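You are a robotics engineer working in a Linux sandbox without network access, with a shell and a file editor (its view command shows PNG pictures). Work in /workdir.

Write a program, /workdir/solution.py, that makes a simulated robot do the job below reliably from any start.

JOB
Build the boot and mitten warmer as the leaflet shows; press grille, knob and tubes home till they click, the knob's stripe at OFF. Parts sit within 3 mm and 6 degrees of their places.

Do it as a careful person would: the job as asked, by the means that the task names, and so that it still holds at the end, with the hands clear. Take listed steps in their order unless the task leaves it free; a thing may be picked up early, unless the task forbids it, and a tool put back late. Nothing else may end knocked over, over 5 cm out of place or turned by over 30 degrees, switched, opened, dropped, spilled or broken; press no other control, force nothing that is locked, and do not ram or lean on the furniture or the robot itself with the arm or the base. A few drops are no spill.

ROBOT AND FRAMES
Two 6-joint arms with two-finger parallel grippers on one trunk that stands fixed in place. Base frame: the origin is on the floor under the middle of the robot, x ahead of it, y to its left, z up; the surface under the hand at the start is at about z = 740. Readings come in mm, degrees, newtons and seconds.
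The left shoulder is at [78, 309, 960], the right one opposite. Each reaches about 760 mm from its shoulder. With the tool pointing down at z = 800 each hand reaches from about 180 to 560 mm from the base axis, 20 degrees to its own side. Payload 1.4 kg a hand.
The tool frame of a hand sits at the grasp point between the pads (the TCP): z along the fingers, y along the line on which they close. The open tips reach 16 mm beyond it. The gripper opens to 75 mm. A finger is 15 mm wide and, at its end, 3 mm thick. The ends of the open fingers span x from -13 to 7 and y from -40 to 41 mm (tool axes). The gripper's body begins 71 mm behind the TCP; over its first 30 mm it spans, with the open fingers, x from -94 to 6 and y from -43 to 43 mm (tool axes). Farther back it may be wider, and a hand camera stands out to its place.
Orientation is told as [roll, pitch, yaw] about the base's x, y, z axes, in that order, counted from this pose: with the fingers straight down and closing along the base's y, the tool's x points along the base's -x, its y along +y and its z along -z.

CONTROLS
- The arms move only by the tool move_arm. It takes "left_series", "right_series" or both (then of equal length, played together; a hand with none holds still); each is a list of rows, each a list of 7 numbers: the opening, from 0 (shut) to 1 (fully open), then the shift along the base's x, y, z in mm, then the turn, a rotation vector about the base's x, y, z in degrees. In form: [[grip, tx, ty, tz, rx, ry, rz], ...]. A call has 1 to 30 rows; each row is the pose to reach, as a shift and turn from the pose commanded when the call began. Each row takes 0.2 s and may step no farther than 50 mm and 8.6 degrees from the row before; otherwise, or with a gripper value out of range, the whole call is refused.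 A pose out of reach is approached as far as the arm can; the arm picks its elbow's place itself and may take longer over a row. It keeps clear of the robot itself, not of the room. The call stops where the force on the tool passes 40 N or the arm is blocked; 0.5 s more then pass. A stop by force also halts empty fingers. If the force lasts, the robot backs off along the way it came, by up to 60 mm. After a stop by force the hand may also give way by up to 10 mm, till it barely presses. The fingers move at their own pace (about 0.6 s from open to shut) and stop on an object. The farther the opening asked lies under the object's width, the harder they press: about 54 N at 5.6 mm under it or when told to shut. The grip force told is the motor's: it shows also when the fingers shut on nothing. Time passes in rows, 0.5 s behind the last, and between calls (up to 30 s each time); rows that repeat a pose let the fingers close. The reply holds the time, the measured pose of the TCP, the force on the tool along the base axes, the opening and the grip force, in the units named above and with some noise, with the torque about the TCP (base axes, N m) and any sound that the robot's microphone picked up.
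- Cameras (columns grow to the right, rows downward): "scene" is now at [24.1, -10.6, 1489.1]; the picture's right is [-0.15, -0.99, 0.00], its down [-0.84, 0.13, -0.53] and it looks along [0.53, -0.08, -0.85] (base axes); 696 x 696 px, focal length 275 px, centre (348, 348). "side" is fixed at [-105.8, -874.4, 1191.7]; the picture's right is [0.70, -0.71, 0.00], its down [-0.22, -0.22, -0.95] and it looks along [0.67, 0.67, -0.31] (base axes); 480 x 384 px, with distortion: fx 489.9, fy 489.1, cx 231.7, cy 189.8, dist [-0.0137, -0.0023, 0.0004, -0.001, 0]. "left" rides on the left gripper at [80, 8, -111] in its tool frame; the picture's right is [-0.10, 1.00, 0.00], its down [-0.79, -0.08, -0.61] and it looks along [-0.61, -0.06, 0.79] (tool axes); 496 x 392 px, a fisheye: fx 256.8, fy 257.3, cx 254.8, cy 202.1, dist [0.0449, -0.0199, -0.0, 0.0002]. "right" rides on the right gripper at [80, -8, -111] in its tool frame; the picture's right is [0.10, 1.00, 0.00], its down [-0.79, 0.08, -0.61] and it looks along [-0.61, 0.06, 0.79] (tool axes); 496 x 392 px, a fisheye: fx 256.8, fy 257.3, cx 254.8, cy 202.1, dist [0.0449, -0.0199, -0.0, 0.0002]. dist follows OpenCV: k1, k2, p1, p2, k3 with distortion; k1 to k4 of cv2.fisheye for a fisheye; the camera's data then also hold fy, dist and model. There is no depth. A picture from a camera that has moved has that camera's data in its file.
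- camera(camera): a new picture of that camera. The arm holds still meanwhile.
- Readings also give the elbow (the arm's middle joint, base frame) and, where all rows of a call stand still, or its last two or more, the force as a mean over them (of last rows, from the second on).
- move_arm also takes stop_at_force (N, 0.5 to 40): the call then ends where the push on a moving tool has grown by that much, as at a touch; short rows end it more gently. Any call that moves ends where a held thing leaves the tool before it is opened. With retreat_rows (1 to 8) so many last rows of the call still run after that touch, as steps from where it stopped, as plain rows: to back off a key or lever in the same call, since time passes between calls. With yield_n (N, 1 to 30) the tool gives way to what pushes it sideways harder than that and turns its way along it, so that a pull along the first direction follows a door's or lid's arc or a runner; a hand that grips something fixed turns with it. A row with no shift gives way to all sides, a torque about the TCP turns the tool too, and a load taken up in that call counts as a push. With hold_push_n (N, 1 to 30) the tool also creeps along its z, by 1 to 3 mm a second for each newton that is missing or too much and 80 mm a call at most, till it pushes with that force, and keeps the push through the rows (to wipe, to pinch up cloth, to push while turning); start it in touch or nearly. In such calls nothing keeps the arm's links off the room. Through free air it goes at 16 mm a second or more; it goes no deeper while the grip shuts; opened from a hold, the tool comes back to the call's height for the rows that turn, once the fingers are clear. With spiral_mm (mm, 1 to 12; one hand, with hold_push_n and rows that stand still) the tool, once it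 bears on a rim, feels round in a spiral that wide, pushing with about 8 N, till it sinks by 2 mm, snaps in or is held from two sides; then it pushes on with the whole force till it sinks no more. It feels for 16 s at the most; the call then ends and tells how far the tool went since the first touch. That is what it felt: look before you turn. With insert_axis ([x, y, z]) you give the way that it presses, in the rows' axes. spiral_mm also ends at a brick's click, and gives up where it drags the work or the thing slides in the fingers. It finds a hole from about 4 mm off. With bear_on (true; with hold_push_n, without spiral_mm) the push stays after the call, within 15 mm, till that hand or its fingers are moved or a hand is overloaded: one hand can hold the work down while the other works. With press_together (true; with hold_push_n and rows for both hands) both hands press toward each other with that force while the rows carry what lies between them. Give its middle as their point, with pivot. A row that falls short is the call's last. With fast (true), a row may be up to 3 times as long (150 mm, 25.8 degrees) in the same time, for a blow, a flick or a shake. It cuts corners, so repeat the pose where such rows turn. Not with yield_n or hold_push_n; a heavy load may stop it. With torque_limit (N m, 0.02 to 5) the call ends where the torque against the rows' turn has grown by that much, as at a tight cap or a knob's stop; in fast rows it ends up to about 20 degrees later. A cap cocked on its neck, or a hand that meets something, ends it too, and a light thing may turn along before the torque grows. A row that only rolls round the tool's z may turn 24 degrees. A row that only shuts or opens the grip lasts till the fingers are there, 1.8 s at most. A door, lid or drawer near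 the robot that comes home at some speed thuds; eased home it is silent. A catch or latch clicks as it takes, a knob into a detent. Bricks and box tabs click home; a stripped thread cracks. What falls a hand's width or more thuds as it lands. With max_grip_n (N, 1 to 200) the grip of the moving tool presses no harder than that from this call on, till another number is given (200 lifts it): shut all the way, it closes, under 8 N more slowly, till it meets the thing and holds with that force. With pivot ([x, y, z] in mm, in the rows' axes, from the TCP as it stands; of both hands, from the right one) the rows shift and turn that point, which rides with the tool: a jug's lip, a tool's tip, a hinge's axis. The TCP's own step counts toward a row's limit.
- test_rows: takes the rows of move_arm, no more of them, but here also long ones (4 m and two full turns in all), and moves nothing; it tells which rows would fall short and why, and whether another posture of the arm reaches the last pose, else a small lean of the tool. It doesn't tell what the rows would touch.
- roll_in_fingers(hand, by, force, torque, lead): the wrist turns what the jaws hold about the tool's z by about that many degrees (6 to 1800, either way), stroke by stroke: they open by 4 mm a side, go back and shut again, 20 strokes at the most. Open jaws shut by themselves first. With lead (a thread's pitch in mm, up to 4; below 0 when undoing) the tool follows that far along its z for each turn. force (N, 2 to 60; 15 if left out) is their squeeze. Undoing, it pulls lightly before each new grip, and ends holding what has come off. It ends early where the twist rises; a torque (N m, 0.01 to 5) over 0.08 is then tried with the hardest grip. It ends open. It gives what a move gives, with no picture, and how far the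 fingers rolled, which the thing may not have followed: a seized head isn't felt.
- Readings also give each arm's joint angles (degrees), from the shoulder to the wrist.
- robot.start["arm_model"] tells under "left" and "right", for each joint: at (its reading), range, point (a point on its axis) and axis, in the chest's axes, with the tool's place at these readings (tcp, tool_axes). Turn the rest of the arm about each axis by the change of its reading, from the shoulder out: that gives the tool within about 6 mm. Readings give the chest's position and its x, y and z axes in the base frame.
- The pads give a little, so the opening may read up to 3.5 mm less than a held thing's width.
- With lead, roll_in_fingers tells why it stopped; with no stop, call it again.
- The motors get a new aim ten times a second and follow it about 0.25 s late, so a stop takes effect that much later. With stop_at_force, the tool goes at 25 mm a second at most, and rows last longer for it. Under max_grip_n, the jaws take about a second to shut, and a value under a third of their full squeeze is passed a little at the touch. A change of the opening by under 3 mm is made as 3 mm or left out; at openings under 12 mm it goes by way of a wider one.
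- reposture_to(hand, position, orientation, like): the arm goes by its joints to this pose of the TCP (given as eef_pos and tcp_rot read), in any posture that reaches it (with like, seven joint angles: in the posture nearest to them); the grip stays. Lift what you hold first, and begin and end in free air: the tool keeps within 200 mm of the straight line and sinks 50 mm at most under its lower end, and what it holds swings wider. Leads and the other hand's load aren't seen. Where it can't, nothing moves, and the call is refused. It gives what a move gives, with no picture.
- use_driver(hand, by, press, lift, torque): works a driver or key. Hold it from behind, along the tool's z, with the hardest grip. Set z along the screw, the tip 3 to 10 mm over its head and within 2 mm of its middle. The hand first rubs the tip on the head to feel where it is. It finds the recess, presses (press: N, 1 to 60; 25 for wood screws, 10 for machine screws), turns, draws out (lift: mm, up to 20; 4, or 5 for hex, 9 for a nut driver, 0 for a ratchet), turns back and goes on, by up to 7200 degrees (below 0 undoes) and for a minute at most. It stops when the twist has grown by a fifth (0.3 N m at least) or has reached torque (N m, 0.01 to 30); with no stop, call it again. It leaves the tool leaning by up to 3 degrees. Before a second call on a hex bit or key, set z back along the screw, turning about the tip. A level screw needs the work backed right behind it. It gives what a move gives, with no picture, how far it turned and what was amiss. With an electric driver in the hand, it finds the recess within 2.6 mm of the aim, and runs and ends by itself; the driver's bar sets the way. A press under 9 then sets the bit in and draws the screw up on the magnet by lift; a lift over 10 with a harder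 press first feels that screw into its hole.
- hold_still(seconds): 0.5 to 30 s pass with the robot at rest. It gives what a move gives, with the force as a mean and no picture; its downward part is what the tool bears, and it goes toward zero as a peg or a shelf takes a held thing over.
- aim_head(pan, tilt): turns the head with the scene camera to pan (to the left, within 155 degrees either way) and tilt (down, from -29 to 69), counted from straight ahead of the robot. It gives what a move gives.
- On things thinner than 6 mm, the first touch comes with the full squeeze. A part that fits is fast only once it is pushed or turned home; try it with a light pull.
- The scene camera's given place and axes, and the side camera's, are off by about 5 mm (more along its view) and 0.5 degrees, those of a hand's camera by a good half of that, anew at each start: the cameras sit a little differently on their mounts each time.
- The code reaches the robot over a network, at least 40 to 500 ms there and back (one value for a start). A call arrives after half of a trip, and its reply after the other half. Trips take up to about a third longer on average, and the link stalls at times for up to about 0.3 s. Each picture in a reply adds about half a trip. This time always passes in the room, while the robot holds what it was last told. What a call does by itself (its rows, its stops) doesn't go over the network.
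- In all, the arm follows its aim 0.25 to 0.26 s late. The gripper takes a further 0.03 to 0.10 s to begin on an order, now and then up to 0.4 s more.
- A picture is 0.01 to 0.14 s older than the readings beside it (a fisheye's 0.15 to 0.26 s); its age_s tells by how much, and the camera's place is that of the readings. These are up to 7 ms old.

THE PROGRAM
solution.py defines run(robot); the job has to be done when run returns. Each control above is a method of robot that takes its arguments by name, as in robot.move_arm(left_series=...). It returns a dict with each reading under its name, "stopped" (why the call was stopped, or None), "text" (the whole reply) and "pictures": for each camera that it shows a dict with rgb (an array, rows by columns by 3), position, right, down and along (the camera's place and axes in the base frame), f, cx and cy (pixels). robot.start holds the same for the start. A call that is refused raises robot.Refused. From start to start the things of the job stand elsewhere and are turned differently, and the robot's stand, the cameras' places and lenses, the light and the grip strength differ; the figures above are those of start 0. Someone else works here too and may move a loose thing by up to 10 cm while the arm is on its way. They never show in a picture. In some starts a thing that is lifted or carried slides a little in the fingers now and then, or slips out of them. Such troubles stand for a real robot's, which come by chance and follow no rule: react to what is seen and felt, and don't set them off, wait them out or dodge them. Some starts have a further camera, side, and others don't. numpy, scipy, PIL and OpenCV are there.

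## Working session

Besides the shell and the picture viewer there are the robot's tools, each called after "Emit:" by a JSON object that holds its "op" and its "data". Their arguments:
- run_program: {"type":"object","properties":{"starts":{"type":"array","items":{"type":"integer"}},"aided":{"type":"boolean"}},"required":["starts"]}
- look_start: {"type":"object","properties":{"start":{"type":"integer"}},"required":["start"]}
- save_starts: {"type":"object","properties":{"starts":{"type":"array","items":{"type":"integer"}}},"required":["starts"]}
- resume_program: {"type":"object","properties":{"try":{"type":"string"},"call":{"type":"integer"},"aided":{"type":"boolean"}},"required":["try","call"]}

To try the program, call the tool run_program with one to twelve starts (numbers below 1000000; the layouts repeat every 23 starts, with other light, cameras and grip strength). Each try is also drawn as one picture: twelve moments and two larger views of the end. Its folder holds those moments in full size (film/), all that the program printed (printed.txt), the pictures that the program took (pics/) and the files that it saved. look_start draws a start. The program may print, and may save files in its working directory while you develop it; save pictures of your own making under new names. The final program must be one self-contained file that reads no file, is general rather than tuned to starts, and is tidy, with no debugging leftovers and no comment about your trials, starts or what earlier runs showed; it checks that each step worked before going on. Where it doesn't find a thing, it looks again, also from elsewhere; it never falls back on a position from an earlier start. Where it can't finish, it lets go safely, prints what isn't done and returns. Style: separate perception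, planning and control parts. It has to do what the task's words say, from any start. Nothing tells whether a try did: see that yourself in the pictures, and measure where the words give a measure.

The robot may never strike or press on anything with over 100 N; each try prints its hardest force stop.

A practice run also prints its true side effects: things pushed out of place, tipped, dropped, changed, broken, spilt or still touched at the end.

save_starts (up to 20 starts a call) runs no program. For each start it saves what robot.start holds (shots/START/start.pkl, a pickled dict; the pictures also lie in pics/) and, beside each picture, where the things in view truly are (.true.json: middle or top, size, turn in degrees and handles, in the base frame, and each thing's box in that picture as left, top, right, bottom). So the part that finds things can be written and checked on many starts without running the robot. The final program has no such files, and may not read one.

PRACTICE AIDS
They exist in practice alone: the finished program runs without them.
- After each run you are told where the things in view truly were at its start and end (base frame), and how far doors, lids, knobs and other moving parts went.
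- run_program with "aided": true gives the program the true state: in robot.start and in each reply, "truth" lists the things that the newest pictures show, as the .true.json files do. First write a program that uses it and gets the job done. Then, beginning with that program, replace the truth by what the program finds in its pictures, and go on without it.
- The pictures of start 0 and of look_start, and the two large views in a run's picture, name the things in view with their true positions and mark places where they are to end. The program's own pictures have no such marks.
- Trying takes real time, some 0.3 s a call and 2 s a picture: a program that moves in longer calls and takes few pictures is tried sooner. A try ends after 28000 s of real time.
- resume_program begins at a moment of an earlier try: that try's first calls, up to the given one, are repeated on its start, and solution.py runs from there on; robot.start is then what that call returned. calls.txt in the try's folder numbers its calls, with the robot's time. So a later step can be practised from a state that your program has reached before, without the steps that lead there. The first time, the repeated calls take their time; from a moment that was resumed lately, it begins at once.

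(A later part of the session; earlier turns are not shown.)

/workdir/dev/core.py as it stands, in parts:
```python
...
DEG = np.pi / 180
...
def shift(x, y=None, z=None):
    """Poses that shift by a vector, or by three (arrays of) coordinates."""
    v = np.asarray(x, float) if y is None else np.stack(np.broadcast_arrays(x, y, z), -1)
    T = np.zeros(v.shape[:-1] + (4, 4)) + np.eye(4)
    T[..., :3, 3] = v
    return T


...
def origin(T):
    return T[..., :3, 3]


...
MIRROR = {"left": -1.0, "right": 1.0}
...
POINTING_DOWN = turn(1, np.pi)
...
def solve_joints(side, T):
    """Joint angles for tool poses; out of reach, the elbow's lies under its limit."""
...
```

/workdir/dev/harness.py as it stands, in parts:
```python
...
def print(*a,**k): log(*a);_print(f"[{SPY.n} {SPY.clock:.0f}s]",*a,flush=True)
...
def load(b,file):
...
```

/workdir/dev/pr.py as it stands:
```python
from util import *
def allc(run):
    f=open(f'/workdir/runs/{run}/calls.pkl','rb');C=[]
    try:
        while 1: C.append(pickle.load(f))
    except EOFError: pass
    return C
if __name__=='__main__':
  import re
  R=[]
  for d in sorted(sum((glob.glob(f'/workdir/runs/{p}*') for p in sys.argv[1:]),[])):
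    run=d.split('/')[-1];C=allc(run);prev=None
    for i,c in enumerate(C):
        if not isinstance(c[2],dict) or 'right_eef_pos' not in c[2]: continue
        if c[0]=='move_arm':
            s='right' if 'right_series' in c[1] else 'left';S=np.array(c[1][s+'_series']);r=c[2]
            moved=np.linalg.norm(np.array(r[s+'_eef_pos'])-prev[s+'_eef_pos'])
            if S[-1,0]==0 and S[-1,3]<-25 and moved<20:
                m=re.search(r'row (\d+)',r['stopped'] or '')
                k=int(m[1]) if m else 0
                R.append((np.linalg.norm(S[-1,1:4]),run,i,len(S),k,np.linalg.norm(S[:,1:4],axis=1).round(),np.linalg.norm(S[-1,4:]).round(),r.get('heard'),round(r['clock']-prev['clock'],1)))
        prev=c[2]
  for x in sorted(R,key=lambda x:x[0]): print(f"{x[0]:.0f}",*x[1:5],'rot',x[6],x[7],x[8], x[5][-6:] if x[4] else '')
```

```bash
cd /workdir/dev; cat > x1.py <<'E'
from pr import *
from core import *
np.set_printoptions(precision=1,suppress=True,linewidth=200)
def chain(run,side):
    c=allc(run)
    def pose(r):
        T=shift(r[side+'_eef_pos']);T[:3,:3]=Rotation.from_euler('xyz',r[side+'_tcp_rot'],True).as_matrix();return T@POINTING_DOWN
    T=pose(c[0][2]);out=[]
    for n,(name,kw,r) in enumerate(c):
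        if name=='move_arm' and side+'_series' in kw and isinstance(r,dict):
            s=np.array(kw[side+'_series'][-1]);T=T.copy();T[:3,:3]=Rotation.from_rotvec(s[4:]*DEG).as_matrix()@T[:3,:3];T[:3,3]+=s[1:4]
            out.append((n,solve_joints(side,T)/DEG,solve_joints(side,pose(r))/DEG,origin(pose(r))-origin(T),r[side+'_joint angles'],r['text']))
        if name=='reposture_to' and kw['hand']==side:
            T=shift(kw['position']);T[:3,:3]=Rotation.from_euler('xyz',kw['orientation'],True).as_matrix();T=T@POINTING_DOWN
    return out
if __name__=='__main__':
  for n,qc,q,d,ja,t in chain('030_start7','left'):
    if 283<n<345: print(n,qc,q-qc,d,np.delete(ja,2)-q)
  print([t for n,qc,q,d,ja,t in chain('030_start7','left') if n==327][0])
E
python x1.py
```

```text
284 [-45.7  52.4  54.8  77.1  76.5  52.8] [ 0.2 -0.7  1.3 -1.2  0.3  0.2] [ 0.4 -0.5 -0.8] [-0.   0.1 -0.   0.1 -0.1 -0.1]
287 [-29.2  53.4  67.5  48.2  86.4 -29.3] [-0.1 -0.2 -0.6  0.3 -0.3  0.1] [1.8 1.3 4.2] [ 0.  -0.  -0.   0.   0.1  0. ]
290 [-45.   71.3  43.   77.5  71.6  26.3] [ 0.3 -0.2 -0.1 -0.4 -0.1  0.1] [ 3.3 -0.   1.6] [ 0.   0.  -0.1  0.1  0.1 -0. ]
291 [-45.2  71.3  42.9  77.6  71.6  26.3] [ 0.1  0.1  0.2 -0.  -0.1  0.1] [ 0.2 -1.5 -0.8] [ 0.   0.1 -0.2  0.1  0.   0. ]
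294 [-45.   77.3  38.   77.2  71.2  26.2] [ 0.1  0.5 -1.9 -1.  -0.   0.1] [8.1 6.5 0.6] [ 0.   0.2 -0.3  0.2  0.   0. ]
295 [-45.4  74.3  36.3  79.6  71.4  25.8] [ 0.3  0.7 -0.9 -3.2 -0.1  0.2] [11.4  7.2 -6.6] [ 0.   0.2 -0.4  0.2  0.   0. ]
296 [ -23.    55.7   55.7   59.1  104.8 -103.8] [ 0.1  0.4 -1.1  1.  -0.5 -0. ] [ 1.4 -1.7  0.5] [ 0.  -0.1  0.1  0.   0.1 -0. ]
299 [-33.9  59.3  56.3  34.7  74.2 -30.8] [ 0.3 -0.5  0.1  0.3  0.5 -0.1] [ 0.8 -1.5  4.4] [-0.  -0.   0.1 -0.  -0.1 -0.1]
302 [-25.5  56.6  65.5  38.5 129.7  69.4] [-0.  -0.3 -0.3 -0.1  0.1 -0.1] [2.  1.5 4.4] [ 0.  -0.   0.1 -0.2 -0.1 -0.1]
303 [-25.3  56.5  65.5  38.6 129.7  69.4] [-0.2  0.1 -0.5  0.3 -0.1 -0. ] [0.5 1.9 1.7] [ 0.  -0.   0.1  0.  -0.1 -0. ]
306 [-24.7  59.5  67.2  35.1 130.7  70.9] [ 0.   0.2 -0.8  0.6 -0.1  0.1] [1.5 0.1 1.4] [ 0.  -0.1  0.2 -0.1 -0.1  0. ]
307 [-24.7  59.5  67.2  35.1 130.7  70.9] [-0.   0.1 -0.6  0.4 -0.1 -0.1] [1.4 0.3 1.2] [ 0.  -0.   0.   0.  -0.   0.1]
308 [-24.7  56.   64.3  41.6 130.6  70.7] [-0.   0.9  0.1 -0.  -0.   0.3] [-2.3 -1.2 -8.5] [-0.  -0.1  0.  -0.1 -0.  -0. ]
311 [ 5.8 50.6 71.7 81.  55.9 44.9] [-0.3 -0.2 -0.1 -0.8  0.3 -0.1] [ 3.6  1.9 -0.4] [-0.  -0.   0.  -0.1 -0.1  0. ]
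312 [ 5.8 50.8 72.  80.5 55.9 44.9] [-0.   0.4 -0.4 -0.4  0.  -0. ] [ 2.2 -0.1 -2.4] [ 0.  -0.  -0.   0.1  0.1 -0. ]
315 [ 5.7 51.4 71.8 80.2 55.9 44.9] [-0.1  0.3 -0.2 -0.3  0.3  0. ] [ 1.1  0.8 -2.5] [-0. -0. -0.  0. -0. -0.]
316 [ 5.6 52.8 72.7 77.  57.6 44.9] [ 0.  -0.1 -0.6  0.8 -0.9 -0. ] [ 0.8 -2.4  4.8] [ 0.  0. -0. -0. -0.  0.]
317 [ 5.4 55.2 73.4 73.9 58.2 44.6] [ 0.1 -0.9 -0.6  2.3 -2.2  0.1] [-1.1 -5.1 15. ] [ 0.   0.1 -0.1  0.1 -0.  -0.1]
318 [ 5.5 53.7 73.4 76.2 55.8 44.9] [-0.1  0.3 -0.1 -0.3 -0.1 -0.4] [ 1.   0.2 -1.9] [ 0.   0.1 -0.1  0.1  0.  -0.1]
319 [ 5.5 53.7 73.4 76.2 55.8 44.9] [-0.   0.3 -0.1 -0.3 -0.1 -0.3] [ 1.   0.  -2.1] [-0.   0.1 -0.1  0.1 -0.  -0.1]
320 [ 5.4 51.  71.4 81.  55.6 44.5] [-0.1  0.6 -0.  -0.9 -0.1 -0. ] [ 2.3  0.2 -4.7] [ 0.   0.  -0.1  0.1 -0.  -0. ]
323 [-46.1  53.8  52.   78.6  76.4  52.4] [-0.   0.3  0.2  0.  -0.1 -0.1] [-1.  -1.  -2.9] [ 0.  -0.1  0.1 -0.1 -0.  -0. ]
326 [-45.1  73.1  39.6  79.9  71.6  25.2] [-0.4  0.3 -0.8 -2.3 -0.  -0. ] [ 6.2 10.3 -3. ] [-0.  -0.1  0.1 -0.  -0.  -0. ]
327 [-45.   73.1  39.6  79.9  71.6  25.3] [-0.1  0.4 -1.2 -2.6  0.1  0. ] [ 9.2 10.9 -3. ] [ 0.   0.  -0.1 -0.   0.   0.1]
330 [-44.7  78.6  35.5  79.6  71.5  25.4] [ 0.1  0.3 -2.2 -3.7 -0.5  0.5] [18.2 14.2 -0.1] [-0.  -0.1  0.2 -0.1  0.   0.1]
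331 [-45.   75.   34.4  79.5  71.   25.4] [ 0.2  1.5 -2.3 -4.2 -0.1  0. ] [16.2 13.7 -8.8] [ 0.  -0.1  0.1 -0.   0.  -0. ]
332 [-48.9  33.9  86.3  54.3  73.2  90.8] [ 0.2  0.3 -0.6  0.1 -0.  -0. ] [2.5 0.  0.2] [ 0.  -0.   0.1  0.   0.   0. ]
333 [-48.9  33.9  86.3  54.3  73.2  90.8] [ 0.2  0.4 -1.3  0.2 -0.1 -0. ] [4.6 2.6 3.3] [-0.   0.   0.1 -0.1  0.   0. ]
336 [-37.4  56.8  62.6  55.1  89.4  35.7] [-0.1 -0.3 -0.  -0.3 -0.2  0.3] [1.6 1.4 2.2] [ 0.  -0.1  0.1 -0.1  0.   0. ]
337 [-37.2  56.9  62.6  55.2  89.4  35.7] [ 0.2  0.1 -0.3  0.2 -0.   0.1] [ 1.1 -0.9  0.1] [-0.   0.1 -0.2  0.1 -0.  -0. ]
340 [-37.3  59.2  65.   50.   89.7  35.6] [0.  0.1 0.  0.1 0.1 0.1] [-0.7 -0.7 -1.1] [ 0.1  0.1 -0.1  0.1  0.  -0. ]
341 [-37.4  59.2  65.   49.8  89.6  35.6] [ 0.2  0.3 -0.4  0.5  0.   0. ] [ 0.2 -1.5 -0.5] [-0.  -0.1  0.   0.   0.1 -0. ]
342 [-37.4  59.2  65.   49.8  89.6  35.6] [ 0.2  0.3 -0.3  0.1 -0.1  0.1] [ 1.1 -1.4 -1.3] [-0.1 -0.1  0.1 -0.2  0.1  0.1]
343 [-37.4  56.1  61.6  56.3  89.5  35.5] [ 0.1  0.8 -0.  -0.2  0.1  0.1] [-0.5 -1.8 -6.6] [ 0.  -0.   0.   0.1  0.   0. ]
clock: 733.6
left_eef_pos: [425.8, 567.8, 783.0]
left_tcp_rot: [-12.8, 16.0, 70.1]
left_force: [-10.7, -12.9, 1.2]
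left_torque: [0.38, -0.27, 0.06]
left_width: 49.8
left_gripper_force: 0.1
left_joint angles: [-45.1, 73.5, 0.0, 38.2, 77.3, 71.7, 25.4]
left_elbow: [253.1, 493.0, 1035.0]
right_eef_pos: [211.1, -517.8, 1030.6]
right_tcp_rot: [-0.2, -10.0, -55.0]
right_force: [0.9, 0.3, -0.5]
right_torque: [0.0, 0.0, 0.01]
right_width: 45.4
right_gripper_force: 0.1
right_joint angles: [-55.1, -0.1, 0.0, 92.2, 77.9, 90.2, -0.1]
right_elbow: [71.1, -315.8, 1223.9]
left joints allow a turn about the tool's z of: [150.0, -90.0]
chest position: [0.1, -0.1, 959.9]
chest axes: [[1.0, 0.0, 0.0], [0.0, 1.0, 0.0], [0.0, 0.0, 1.0]]
head pan, tilt: [4.4, 52.6]
```

```bash
cd /workdir/dev; cat > x2.py <<'E'
from x1 import *
R=[]
for d in sorted(glob.glob('/workdir/runs/0[23]*')):
    run=d.split('/')[-1]
    if run[:3] not in('020','021','022','023','024','028','030'): continue
    try: c=allc(run)
    except Exception as e: continue
    if c[0][2]['clock']>1: continue
    for side in MIRROR:
        for n,qc,q,dd,ja,t in chain(run,side):
            S=np.array(c[n][1][side+'_series'])
            if S[-1,0]>0 and not c[n][2]['stopped']: R.append((run,side,n,qc,q-qc,dd))
import pickle;pickle.dump(R,open('/tmp/R.pkl','wb'))
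Q=np.array([r[3] for r in R]);E=np.array([r[4] for r in R]);print(len(R))
for lo,hi in ((20,35),(35,40),(40,45),(45,50),(50,60),(60,80),(80,180)):
    for a,b in ((-90,60),(60,70),(70,75),(75,78),(78,81),(81,84),(84,90)):
        k=(Q[:,2]>=lo)&(Q[:,2]<hi)&(Q[:,3]>=a)&(Q[:,3]<b)
        if k.sum(): print(lo,hi,a,b,k.sum(),'mean',E[k].mean(0),'min4',E[k,3].min().round(1))
for r in R:
    if abs(r[4][3])>1.9: print(*r)
E
python x2.py
```

```text
2440
20 35 -90 60 36 mean [-0.   0.  -0.1  0.  -0.  -0.1] min4 -2.3
20 35 60 70 14 mean [-0.  -0.  -0.4  0.1 -0.   0. ] min4 -1.9
20 35 70 75 4 mean [ 0.1 -0.4  0.9 -0.2 -0.   0.2] min4 -1.3
20 35 75 78 1 mean [ 0.   0.6  0.6 -0.3  0.1 -0.1] min4 -0.3
20 35 78 81 1 mean [ 0.2  1.5 -2.3 -4.2 -0.1  0. ] min4 -4.2
20 35 81 84 1 mean [ 0.1 -0.6  0.7 -0.3  0.   0.1] min4 -0.3
35 40 -90 60 70 mean [-0.  -0.2  0.7 -0.5  0.1  0. ] min4 -2.9
35 40 60 70 7 mean [-0.1 -0.1  0.5 -0.3  0.1 -0.1] min4 -1.1
35 40 70 75 8 mean [-0.1 -0.   0.4 -0.3 -0.1 -0.1] min4 -1.0
35 40 75 78 5 mean [-0.  -0.2 -0.1 -0.6  0.  -0.1] min4 -1.0
35 40 78 81 7 mean [-0.   0.  -0.4 -1.9 -0.1  0. ] min4 -3.7
40 45 -90 60 111 mean [ 0.   0.1 -0.4  0.4  0.1  0. ] min4 -2.5
40 45 60 70 10 mean [-0.  -0.2  0.1 -0.1  0.1 -0.1] min4 -0.8
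40 45 70 75 8 mean [-0.   0.3 -0.1 -0.  -0.   0.2] min4 -1.1
40 45 75 78 6 mean [ 0.1  0.   0.2 -0.4  0.   0. ] min4 -1.1
40 45 78 81 2 mean [-0.1  0.2  0.2 -0.2  0.1 -0.2] min4 -0.7
40 45 81 84 4 mean [-0.1 -0.5  0.3 -0.3 -0.3 -0.1] min4 -0.7
45 50 -90 60 71 mean [-0.  -0.1  0.2 -0.1 -0.  -0. ] min4 -2.1
45 50 60 70 25 mean [-0.  -0.1  0.2 -0.1 -0.   0. ] min4 -0.8
45 50 70 75 6 mean [ 0.   0.   0.3 -0.2 -0.  -0. ] min4 -0.5
45 50 75 78 3 mean [-0.  -0.  -0.1  0.1 -0.3  0.3] min4 -0.3
45 50 78 81 4 mean [ 0.1  0.7 -0.9  0.6 -0.   0.4] min4 0.1
45 50 81 84 3 mean [-0.  -0.7  0.5 -0.3  0.3 -0.1] min4 -0.5
50 60 -90 60 179 mean [ 0.  -0.1  0.2 -0.1  0.   0. ] min4 -3.0
50 60 60 70 60 mean [ 0.   0.1  0.  -0.   0.   0. ] min4 -1.3
50 60 70 75 29 mean [-0.  -0.2  0.4 -0.3 -0.  -0. ] min4 -1.6
50 60 75 78 5 mean [-0.1 -0.3  0.4 -0.4  0.1  0.1] min4 -1.2
50 60 78 81 11 mean [ 0.1  0.  -0.  -0.1  0.1 -0.1] min4 -0.5
50 60 81 84 7 mean [ 0.1  0.   0.3 -0.4  0.1  0. ] min4 -0.9
50 60 84 90 1 mean [ 0.   0.4 -0.4  0.1  0.1 -0.1] min4 0.1
60 80 -90 60 339 mean [ 0.  -0.1  0.1  0.   0.  -0. ] min4 -1.0
60 80 60 70 90 mean [ 0.   0.   0.1 -0.1  0.  -0. ] min4 -1.1
60 80 70 75 20 mean [ 0.  -0.1 -0.1  0.1  0.  -0. ] min4 -0.5
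60 80 75 78 10 mean [ 0.  -0.2 -0.1  0.   0.  -0.1] min4 -0.8
60 80 78 81 6 mean [ 0.1  0.1  0.  -0.1 -0.   0.1] min4 -0.9
60 80 81 84 6 mean [-0.   0.1 -0.1 -0.3 -0.  -0.2] min4 -0.9
60 80 84 90 1 mean [ 0.2  0.6 -0.3 -0.1  0.4  0.2] min4 -0.1
80 180 -90 60 1001 mean [-0.  -0.1 -0.   0.2  0.  -0. ] min4 -1.0
80 180 60 70 27 mean [ 0.   0.   0.  -0.1  0.1  0. ] min4 -0.8
80 180 70 75 1 mean [-0.  -0.4  0.4 -0.1  0.1 -0.1] min4 -0.1
80 180 75 78 164 mean [ 0.1  0.3 -0.1 -0.2  0.1  0.1] min4 -1.4
80 180 78 81 74 mean [ 0.1  0.2 -0.  -0.3  0.1 -0. ] min4 -1.0
020_start16 left 167 [ 11.5  65.5  43.9  38.9  73.2 111.3] [-0.3  0.8 -2.6  2.   0.  -0.3] [2.2 2.6 3.7]
020_start16 left 171 [ 11.4  65.5  43.9  38.9  73.3 111.3] [ 0.1  1.  -3.   2.1  0.3  0.1] [ 2.3 -1.4  4.3]
020_start16 left 240 [  5.6  64.1  44.   38.7  59.7 107.3] [ 0.1  0.7 -2.4  2.3  0.2 -0.3] [ 0.1 -0.2  2.9]
020_start16 left 304 [ 11.4  65.5  43.8  39.   73.3 111.2] [ 0.1  0.5 -2.3  2.   0.3 -0.1] [ 0.9 -0.4  4.6]
024_start62 left 393 [ 19.   73.7  37.6   4.6  45.6 -16.9] [-0.  -1.2  3.  -2.5  0.2  0.3] [-0.9  0.7 -1.2]
024_start62 left 397 [ 18.8  73.4  39.5   2.6  45.  -16.4] [ 0.1 -0.6  3.5 -2.9  0.4  0.2] [ -2.6   1.  -10.1]
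024_start62 left 398 [ 20.2  50.5  55.3  34.2  67.9 -58.9] [-0.  -0.3  2.6 -2.5 -0.3  0.4] [-1.2 -0.3 -8.2]
024_start62 left 401 [ 19.   74.   36.8   4.9  45.5 -16.8] [ 0.  -1.8  4.1 -2.6  0.3 -0.2] [-2.3  1.4 -1.4]
024_start62 left 402 [ 19.   74.   36.8   4.8  45.5 -16.8] [ 0.1 -0.6  2.9 -2.1  0.5  0. ] [-2.2  0.5 -8.6]
024_start62 left 404 [ 18.9  76.2  39.9  -0.9  45.1 -16.3] [ 0.2 -0.9  3.  -2.3  0.6  0.6] [-2.9 -0.8 -4.7]
024_start62 left 406 [ 16.   54.5  51.5  33.8  57.9 -30.4] [-0.1 -0.8  3.6 -3.   0.3  0.6] [-1.8  1.9 -9.1]
024_start62 left 407 [ 16.   54.5  51.5  33.8  57.9 -30.4] [-0.2 -0.7  3.4 -2.8  0.1  0.5] [-1.6  2.4 -9.1]
024_start62 left 409 [ 19.1  74.   37.    4.7  45.6 -16.8] [-0.1 -1.1  2.8 -1.9  0.   0.2] [-1.1  1.9 -1.3]
024_start62 left 420 [ 19.   76.7  38.8  -0.1  45.1 -16.5] [ 0.  -0.9  3.4 -2.8  0.4  0.4] [-2.   1.  -5.4]
024_start62 left 421 [ 19.   73.1  40.7   1.5  45.  -16.3] [ 0.1 -0.1  2.5 -2.5  0.4  0.2] [ -1.6   0.1 -10. ]
024_start62 left 422 [ 15.9  54.9  50.8  34.2  57.8 -30.4] [-0.1 -0.2  2.4 -2.1  0.2  0.7] [-1.5  1.2 -9.1]
024_start62 right 330 [ 65.8  59.5  46.6  54.  111.5 -74.8] [-0.  -2.1  4.  -2.1  0.1 -0.2] [-1.5 -4.6 -0. ]
028_start0 right 225 [ 21.3  62.4  26.3  66.7  61.8 -46.9] [ 0.1 -1.7  2.7 -1.9  0.1  0.1] [0.7 0.8 3.5]
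028_start11 left 229 [  41.4   79.8   21.5   58.3  139.9 -113. ] [-0.  -1.2  2.9 -2.3 -0.1 -0.4] [ 0.8 -0.3 -1.7]
028_start20 left 189 [ 59.   33.3 125.9  -4.6 128.5  49.6] [-0.3 -4.2 -0.4  4.1  0.  -0.4] [ 2.4  0.1 22.9]
028_start20 left 190 [ 58.5  23.6 124.2   5.8 128.2  48.9] [-0.3 -2.9 -1.4  4.2  0.3 -0.1] [ 2.3  1.8 19.2]
028_start20 left 191 [ 59.4  22.4 107.   40.3 110.7 -42.5] [-0.2 -2.  -2.7  4.2  0.1 -0. ] [ 2.1 -0.1 22.8]
028_start20 left 192 [ 59.4  22.4 107.   40.3 110.7 -42.5] [-0.3 -2.  -2.7  4.3  0.1 -0.2] [ 2.6  0.6 22.6]
028_start20 left 194 [ 55.7  31.4 124.9  -9.7 131.3  42.4] [-0.3 -4.  -0.8  4.7 -0.1  0.1] [ 1.3  1.1 22.1]
028_start20 left 195 [ 55.7  31.4 124.9  -9.8 131.4  42.4] [-0.2 -3.7 -0.8  4.4 -0.1 -0.2] [ 1.1  0.5 20.7]
028_start20 left 197 [ 56.2  37.5 125.5 -15.4 131.5  43.1] [-0.3 -4.2 -0.3  4.3 -0.1 -0.1] [ 2.   0.2 22.3]
028_start20 left 198 [ 55.9  28.1 124.8  -5.2 131.4  43. ] [-0.2 -3.1 -0.9  4.2 -0.1 -0.2] [ 0.9  1.3 18.1]
028_start20 left 199 [ 59.3  22.5 106.9  40.4 110.7 -42.5] [-0.5 -1.9 -3.2  4.4  0.1 -0.1] [ 4.4 -0.7 24.4]
028_start20 left 201 [ 53.9  28.7 117.   15.  117.2  49.1] [-0.3 -3.1 -2.   5.  -0.1 -0.5] [ 2.5  0.4 23.8]
028_start20 left 202 [ 53.8  28.7 117.   15.  117.2  49.1] [-0.2 -2.9 -1.4  4.4 -0.1  0. ] [ 0.9  0.5 20.6]
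028_start20 left 204 [ 54.   33.7 118.6   9.5 116.7  49.4] [-0.3 -3.5 -0.8  4.   0.  -0.1] [ 2.2  0.4 22. ]
028_start20 left 205 [ 53.7  26.2 116.5  19.3 116.7  49.1] [-0.3 -2.3 -1.5  4.  -0.  -0.1] [ 1.1  1.6 17.5]
028_start20 left 206 [ 59.3  22.4 107.   40.3 110.7 -42.6] [-0.4 -1.7 -2.9  4.5  0.3  0.1] [ 2.8  1.1 22. ]
028_start20 left 207 [ 59.3  22.4 107.   40.3 110.7 -42.6] [-0.5 -1.8 -2.8  4.4 -0.1 -0.1] [ 2.7  1.  21.7]
028_start20 left 209 [ 55.5  31.4 124.5  -8.9 130.5  42.3] [-0.3 -3.9 -0.9  4.4 -0.3 -0.4] [ 1.9 -0.7 22.7]
028_start20 left 210 [ 55.4  31.4 124.5  -8.9 130.6  42.4] [-0.2 -3.6 -0.9  4.5 -0.3  0. ] [ 1.1 -0.3 20.7]
028_start20 left 212 [ 56.   37.5 125.6 -15.4 131.5  43. ] [-0.3 -4.1 -0.3  4.7 -0.2 -0.1] [ 1.1  1.  21.2]
028_start20 left 213 [ 55.8  28.2 124.9  -4.7 131.4  42.8] [-0.4 -3.3 -0.9  4.3 -0.3 -0.3] [ 1.1  1.8 18.6]
028_start20 left 214 [30.1 44.7 68.5 75.5 73.9 68.7] [-0.1 -0.8 -3.7  4.1  0.2 -0.2] [ 1.8 -0.  22. ]
028_start20 left 216 [40.2 46.9 80.9 51.4 92.2 41.1] [-0.3 -1.8 -2.3  3.9 -0.3 -0. ] [ 2.4 -0.1 22.9]
028_start20 left 217 [40.3 46.9 80.9 51.3 92.2 41. ] [-0.2 -1.5 -2.1  3.9 -0.  -0. ] [ 0.9  0.8 20.3]
028_start20 left 219 [39.9 51.7 81.3 47.6 91.1 40.5] [-0.2 -2.2 -1.5  3.5 -0.  -0. ] [ 2.5 -0.2 22.2]
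028_start20 left 220 [39.8 47.1 78.1 55.7 91.1 40.5] [-0.1 -1.2 -1.8  3.1  0.1 -0.1] [ 0.7  1.  16.1]
028_start20 left 221 [36.5 39.  75.  70.  83.9 76. ] [ 0.1  0.1 -4.1  4.3  0.3 -0.7] [ 1.  -0.3 16.7]
028_start20 left 223 [41.2 46.8 82.2 55.5 87.2 42.4] [-0.3 -1.9 -2.8  4.5 -0.4  0.2] [ 3.  -1.  25.1]
030_start7 left 295 [-45.4  74.3  36.3  79.6  71.4  25.8] [ 0.3  0.7 -0.9 -3.2 -0.1  0.2] [11.4  7.2 -6.6]
030_start7 left 326 [-45.1  73.1  39.6  79.9  71.6  25.2] [-0.4  0.3 -0.8 -2.3 -0.  -0. ] [ 6.2 10.3 -3. ]
030_start7 left 327 [-45.   73.1  39.6  79.9  71.6  25.3] [-0.1  0.4 -1.2 -2.6  0.1  0. ] [ 9.2 10.9 -3. ]
030_start7 left 330 [-44.7  78.6  35.5  79.6  71.5  25.4] [ 0.1  0.3 -2.2 -3.7 -0.5  0.5] [18.2 14.2 -0.1]
030_start7 left 331 [-45.   75.   34.4  79.5  71.   25.4] [ 0.2  1.5 -2.3 -4.2 -0.1  0. ] [16.2 13.7 -8.8]
```

```bash
cd /workdir; ls runs/030_start7 runs/030_start7/film shots/7 shots/7/pics; cat shots/7/pics/*scene*.true.json | python -c "
import json,sys
d=json.load(sys.stdin)
for t in (d if isinstance(d,list) else d['things']): print(t['name'],t.get('centre') or t.get('top'),t.get('size'),t.get('yaw'))"
```

```text
runs/030_start7:
calls.pkl
calls.txt
film
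film.png
log.txt
pics
printed.txt
solution.py
state110.pkl
state138.pkl
state165.pkl
state193.pkl
state231.pkl
state256.pkl
state281.pkl
state295.pkl
state3.pkl
state322.pkl
state331.pkl
state353.pkl
state378.pkl
state404.pkl
state428.pkl
state46.pkl
state70.pkl
v003.jpg
v006.jpg
v009.jpg
v012.jpg
v015.jpg
v018.jpg
v021.jpg
v025.jpg
v032.jpg
v036.jpg
v046.jpg
v049.jpg
v053.jpg
v058.jpg
v062.jpg
v070.jpg
v074.jpg
v077.jpg
v080.jpg
v083.jpg
v086.jpg
v089.jpg
v093.jpg
v098.jpg
v102.jpg
v110.jpg
v114.jpg
v118.jpg
v123.jpg
v127.jpg
v138.jpg
v142.jpg
v146.jpg
v151.jpg
v155.jpg
v165.jpg
v169.jpg
v172.jpg
v176.jpg
v181.jpg
v185.jpg
v193.jpg
v196.jpg
v199.jpg
v203.jpg
v208.jpg
v212.jpg
v220.jpg
v231.jpg
v235.jpg
v239.jpg
v244.jpg
v249.jpg
v256.jpg
v260.jpg
v264.jpg
v270.jpg
v274.jpg
v281.jpg
v286.jpg
v289.jpg
v293.jpg
v298.jpg
v301.jpg
v305.jpg
v310.jpg
v314.jpg
v322.jpg
v325.jpg
v329.jpg
v335.jpg
v339.jpg
v345.jpg
v348.jpg
v356.jpg
v360.jpg
v365.jpg
v370.jpg
v378.jpg
v383.jpg
v387.jpg
v393.jpg
v397.jpg
v404.jpg
v408.jpg
v412.jpg
v417.jpg
v421.jpg
v428.jpg
v431.jpg

runs/030_start7/film:
00_0s.png
01_40s.png
02_75s.png
03_99s.png
04_146s.png
05_212s.png
06_301s.png
07_427s.png
08_592s.png
09_705s.png
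10_831s.png
11_957s.png

shots/7:
pics
start.pkl

shots/7/pics:
000_left.json
000_left.png
000_left.true.json
000_right.json
000_right.png
000_right.true.json
000_scene.json
000_scene.png
000_scene.true.json
000_side.json
000_side.png
000_side.true.json
blower base [363.0, 36.0, 773.0] [300.0, 150.0, 67.0] -94.0
fan impeller [629.0, 388.0, 753.0] [45.0, 45.0, 26.0] -40.0
charcoal cartridge [540.0, -9.0, 760.0] [26.0, 26.0, 40.0] -88.0
charcoal cartridge [659.0, -116.0, 760.0] [26.0, 26.0, 40.0] -150.0
boot nozzle [601.0, -21.0, 774.0] [46.0, 46.0, 69.0] 102.0
mitten nozzle [502.0, 61.0, 779.0] [35.0, 35.0, 78.0] 139.0
mitten nozzle [584.0, -426.0, 779.0] [35.0, 35.0, 78.0] 8.0
boot nozzle [370.0, -173.0, 774.0] [46.0, 46.0, 69.0] -141.0
long air tube [518.0, 591.0, 762.0] [32.0, 31.0, 135.0] 10.0
short air tube [427.0, 394.0, 756.0] [32.0, 31.0, 90.0] -176.0
short air tube [421.0, 303.0, 756.0] [32.0, 31.0, 90.0] 163.0
long air tube [428.0, 535.0, 756.0] [32.0, 31.0, 135.0] 166.0
fan grille [341.0, 368.0, 750.0] [56.0, 56.0, 21.0] 40.0
timer knob [401.0, -293.0, 749.0] [32.0, 32.0, 19.0] -119.0
nozzle rack [500.0, -220.0, 749.0] [250.0, 70.0, 18.0] -90.0
tube board [504.0, 400.0, 753.0] [250.0, 70.0, 26.0] -88.0
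```

View /workdir/view/a.png

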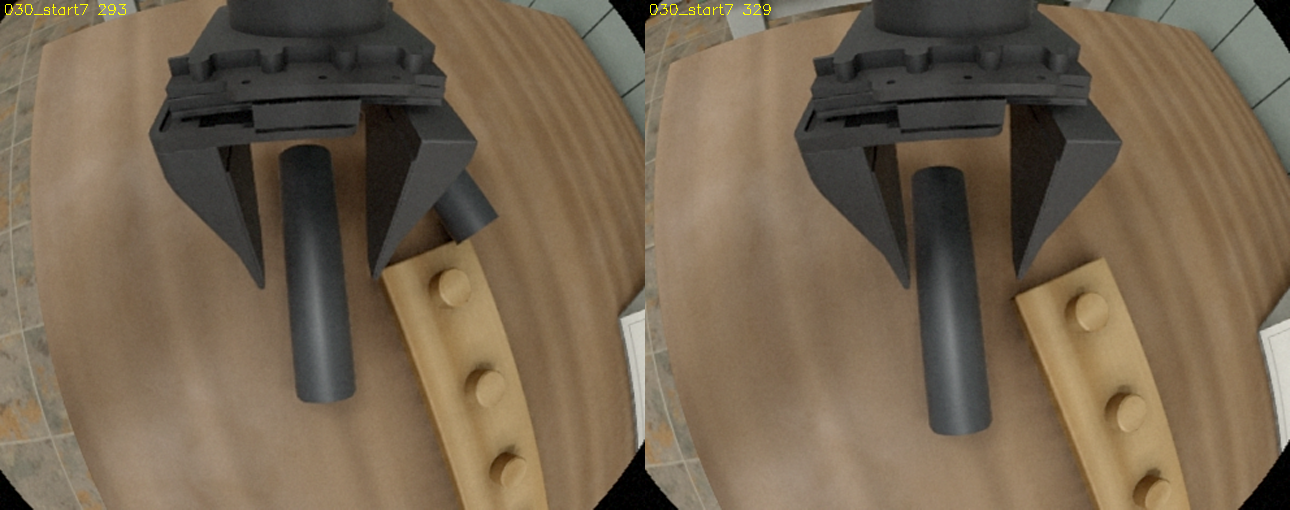

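```bash
cd /workdir/dev; cat > x3.py <<'E'
import pickle,numpy as np
np.set_printoptions(precision=1,suppress=True,linewidth=200)
R=pickle.load(open('/tmp/R.pkl','rb'))
for r in R:
    q=r[3]
    if q[2]<48 and q[3]>72: print(*r)
E
python x3.py
```

```text
020_start1 left 126 [ 7.3 55.9 44.7 76.8 86.9 64. ] [ 0.1 -0.4  0.5 -0.5  0.3 -0.1] [ 0.4 -0.2  0.7]
020_start1 left 127 [ 2.7 58.4 39.5 79.6 86.4 82.1] [ 0.   0.  -0.5  0.1  0.4 -0.2] [1.3 0.7 1.6]
020_start16 right 113 [  9.4  75.2  22.1  72.   44.7 -75.5] [ 0.   0.2 -1.1  0.7  0.   0.1] [0.4 0.  2.9]
023_start62 right 10 [ 54.4  59.3  43.7  81.3 139.9  96.8] [-0.1 -0.4  0.1 -0.2 -0.3 -0.2] [0.3 0.4 2.6]
024_start44 left 253 [-14.5  71.   44.9  81.7  93.6 -12.9] [-0.2 -0.5  0.   0.2 -0.3 -0. ] [0.4 1.1 3.6]
024_start44 right 138 [31.3 56.1 47.2 75.3 73.7 92.3] [-0.3 -0.1  0.4 -0.3 -0.5  0.1] [ 0.6 -0.7 -0.1]
024_start55 left 54 [ 26.7  64.5  36.4  77.   87.3 111.9] [ 0.  -0.1  0.1 -0.2 -0.  -0.1] [ 0.6 -0.4  0.5]
024_start55 left 290 [-27.7  57.4  42.2  77.3  84.5 110.3] [ 0.1  0.8 -0.5 -0.1 -0.1  0. ] [ 1.6 -0.7 -4.2]
024_start55 left 292 [-35.3  77.1  30.4  73.9  65.9  81.7] [ 0.2 -1.6  2.5 -1.3  0.2  0.5] [ 0.4 -1.1  3.1]
024_start55 left 293 [-35.3  77.2  30.4  73.9  65.9  81.6] [ 0.1 -0.3  0.8 -0.4 -0.   0.2] [-0.2 -1.  -0.7]
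024_start55 right 59 [ 55.2  58.1  46.1  81.  139.8  98. ] [ 0.1 -0.6  0.4 -0.3  0.1 -0.1] [-0.   0.5  2.9]
024_start58 left 35 [ 30.8  62.7  42.3  72.1  83.5 107.6] [ 0.   0.1  1.5 -1.1 -0.1 -0. ] [-2.   0.6 -7.6]
024_start58 left 55 [ 32.3  63.9  36.5  76.8  88.1 109.4] [ 0.1 -0.4  0.  -0.5  0.1  0.1] [ 2.  -1.9  4. ]
024_start58 right 66 [ 41.7  51.7  38.4  80.9 119.   15.8] [-0.1 -1.2  2.  -1.4 -0.4 -0.3] [-0.4 -0.2  0.7]
024_start62 right 8 [ 54.4  59.3  43.7  81.3 139.9  96.8] [ 0.1 -0.9  1.  -0.7 -0.2  0.1] [-0.8  1.2  2.6]
028_start11 left 414 [ -6.7  69.8  39.7  74.5 124.2 112.4] [-0.1 -1.   1.8 -1.  -0.3 -0.4] [-1.4 -0.2  0.8]
028_start11 left 415 [ -6.4  69.8  39.6  74.6 124.3 112.4] [-0.1 -0.1 -0.  -0.2 -0.1 -0. ] [1.  0.5 0.9]
028_start11 left 417 [ -6.8  73.9  38.   72.  124.2 112.2] [-0.1 -0.1 -0.1  0.  -0.1 -0.1] [0.8 1.  1.8]
028_start18 left 50 [ 10.3  69.7  30.2  76.9  77.1 109.5] [ 0.   0.6  0.6 -0.3  0.1 -0.1] [-2.2  0.3 -8.1]
028_start20 left 257 [-6.1 70.  46.5 72.7 46.3 80.8] [-0.   0.4 -0.1  0.3  0.3 -0.2] [-1.4  0.6 -3.3]
028_start20 left 258 [-6.  68.2 43.5 77.9 46.3 80.5] [-0.  -0.   1.3 -1.1  0.3  0.1] [-1.2  0.7 -5.9]
028_start20 left 415 [ -0.5  45.5  42.4  75.8  70.9 -42.9] [-0.1 -0.1  0.1 -0.1 -0.1  0. ] [-0.1  0.3 -0. ]
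030_start2 left 16 [ 24.7  58.1  37.2  75.9  63.  -73.4] [-0.1 -0.1 -0.5 -0.3  0.4 -0.2] [3.8 0.6 3.1]
030_start2 right 29 [ 54.2  60.2  45.2  77.  128.  -84.6] [ 0.   0.3 -0.8  0.4 -0.2  0.3] [-0.1  1.1  0.6]
030_start3 left 348 [ -6.   65.   37.1  77.7 105.1 -84.7] [-0.2 -1.   1.8 -0.9 -0.4 -0.2] [-1.5  0.9  0.6]
030_start3 right 81 [ 57.8  49.7  41.5  81.4 117.3  76.2] [-0.3 -0.2 -0.  -0.5 -0.5 -0.3] [1.7 1.2 1.9]
030_start31 right 83 [ 30.3  50.3  38.2  80.5  64.7 112.6] [-0.1 -0.2  0.5 -0.4 -0.3  0. ] [ 0.7 -0.4  0. ]
030_start31 right 454 [10.1 53.  47.3 82.8 52.3 92.7] [-0.1 -0.6  0.2 -0.   0.4 -0.1] [ 0.  -1.9  2.7]
030_start5 left 196 [ 16.7  58.7  40.8  73.9 103.5  56.4] [-0.2  0.3 -0.6  0.2 -0.2  0.3] [1.5 0.2 0.2]
030_start5 right 73 [ 54.8  53.9  45.2  76.5 134.4 -57.9] [ 0.1 -0.3  0.2  0.3 -0.1  0.6] [-2.  -0.4  1.1]
030_start5 right 446 [  31.3   55.2   43.    72.3  120.4 -110.2] [ 0.   0.6 -1.4  1.   0.1  0.4] [0.2 0.4 1.4]
030_start5 right 447 [  31.1   59.2   27.7   83.4  120.5 -109.9] [ 0.1 -0.6  0.7 -0.3  0.   0.1] [-0.9  0.8  2.1]
030_start6 left 48 [24.3 62.  41.8 79.7 52.1 82.8] [ 0.   0.2 -0.6  0.4  0.3 -0.2] [ 0.2  0.3 -0.1]
030_start7 left 290 [-45.   71.3  43.   77.5  71.6  26.3] [ 0.3 -0.2 -0.1 -0.4 -0.1  0.1] [ 3.3 -0.   1.6]
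030_start7 left 291 [-45.2  71.3  42.9  77.6  71.6  26.3] [ 0.1  0.1  0.2 -0.  -0.1  0.1] [ 0.2 -1.5 -0.8]
030_start7 left 294 [-45.   77.3  38.   77.2  71.2  26.2] [ 0.1  0.5 -1.9 -1.  -0.   0.1] [8.1 6.5 0.6]
030_start7 left 295 [-45.4  74.3  36.3  79.6  71.4  25.8] [ 0.3  0.7 -0.9 -3.2 -0.1  0.2] [11.4  7.2 -6.6]
030_start7 left 326 [-45.1  73.1  39.6  79.9  71.6  25.2] [-0.4  0.3 -0.8 -2.3 -0.  -0. ] [ 6.2 10.3 -3. ]
030_start7 left 327 [-45.   73.1  39.6  79.9  71.6  25.3] [-0.1  0.4 -1.2 -2.6  0.1  0. ] [ 9.2 10.9 -3. ]
030_start7 left 330 [-44.7  78.6  35.5  79.6  71.5  25.4] [ 0.1  0.3 -2.2 -3.7 -0.5  0.5] [18.2 14.2 -0.1]
030_start7 left 331 [-45.   75.   34.4  79.5  71.   25.4] [ 0.2  1.5 -2.3 -4.2 -0.1  0. ] [16.2 13.7 -8.8]
030_start7 left 375 [ 68.8  66.9  44.8  73.1 131.1 -73.9] [-0.3 -0.1  0.9 -0.4 -0.3  0. ] [ 0.7  3.3 -3.9]
030_start7 left 376 [ 68.6  65.3  41.9  78.4 131.1 -73.9] [-0.2  0.2  0.9 -0.7 -0.2 -0.1] [ 0.8  1.8 -5.5]
```

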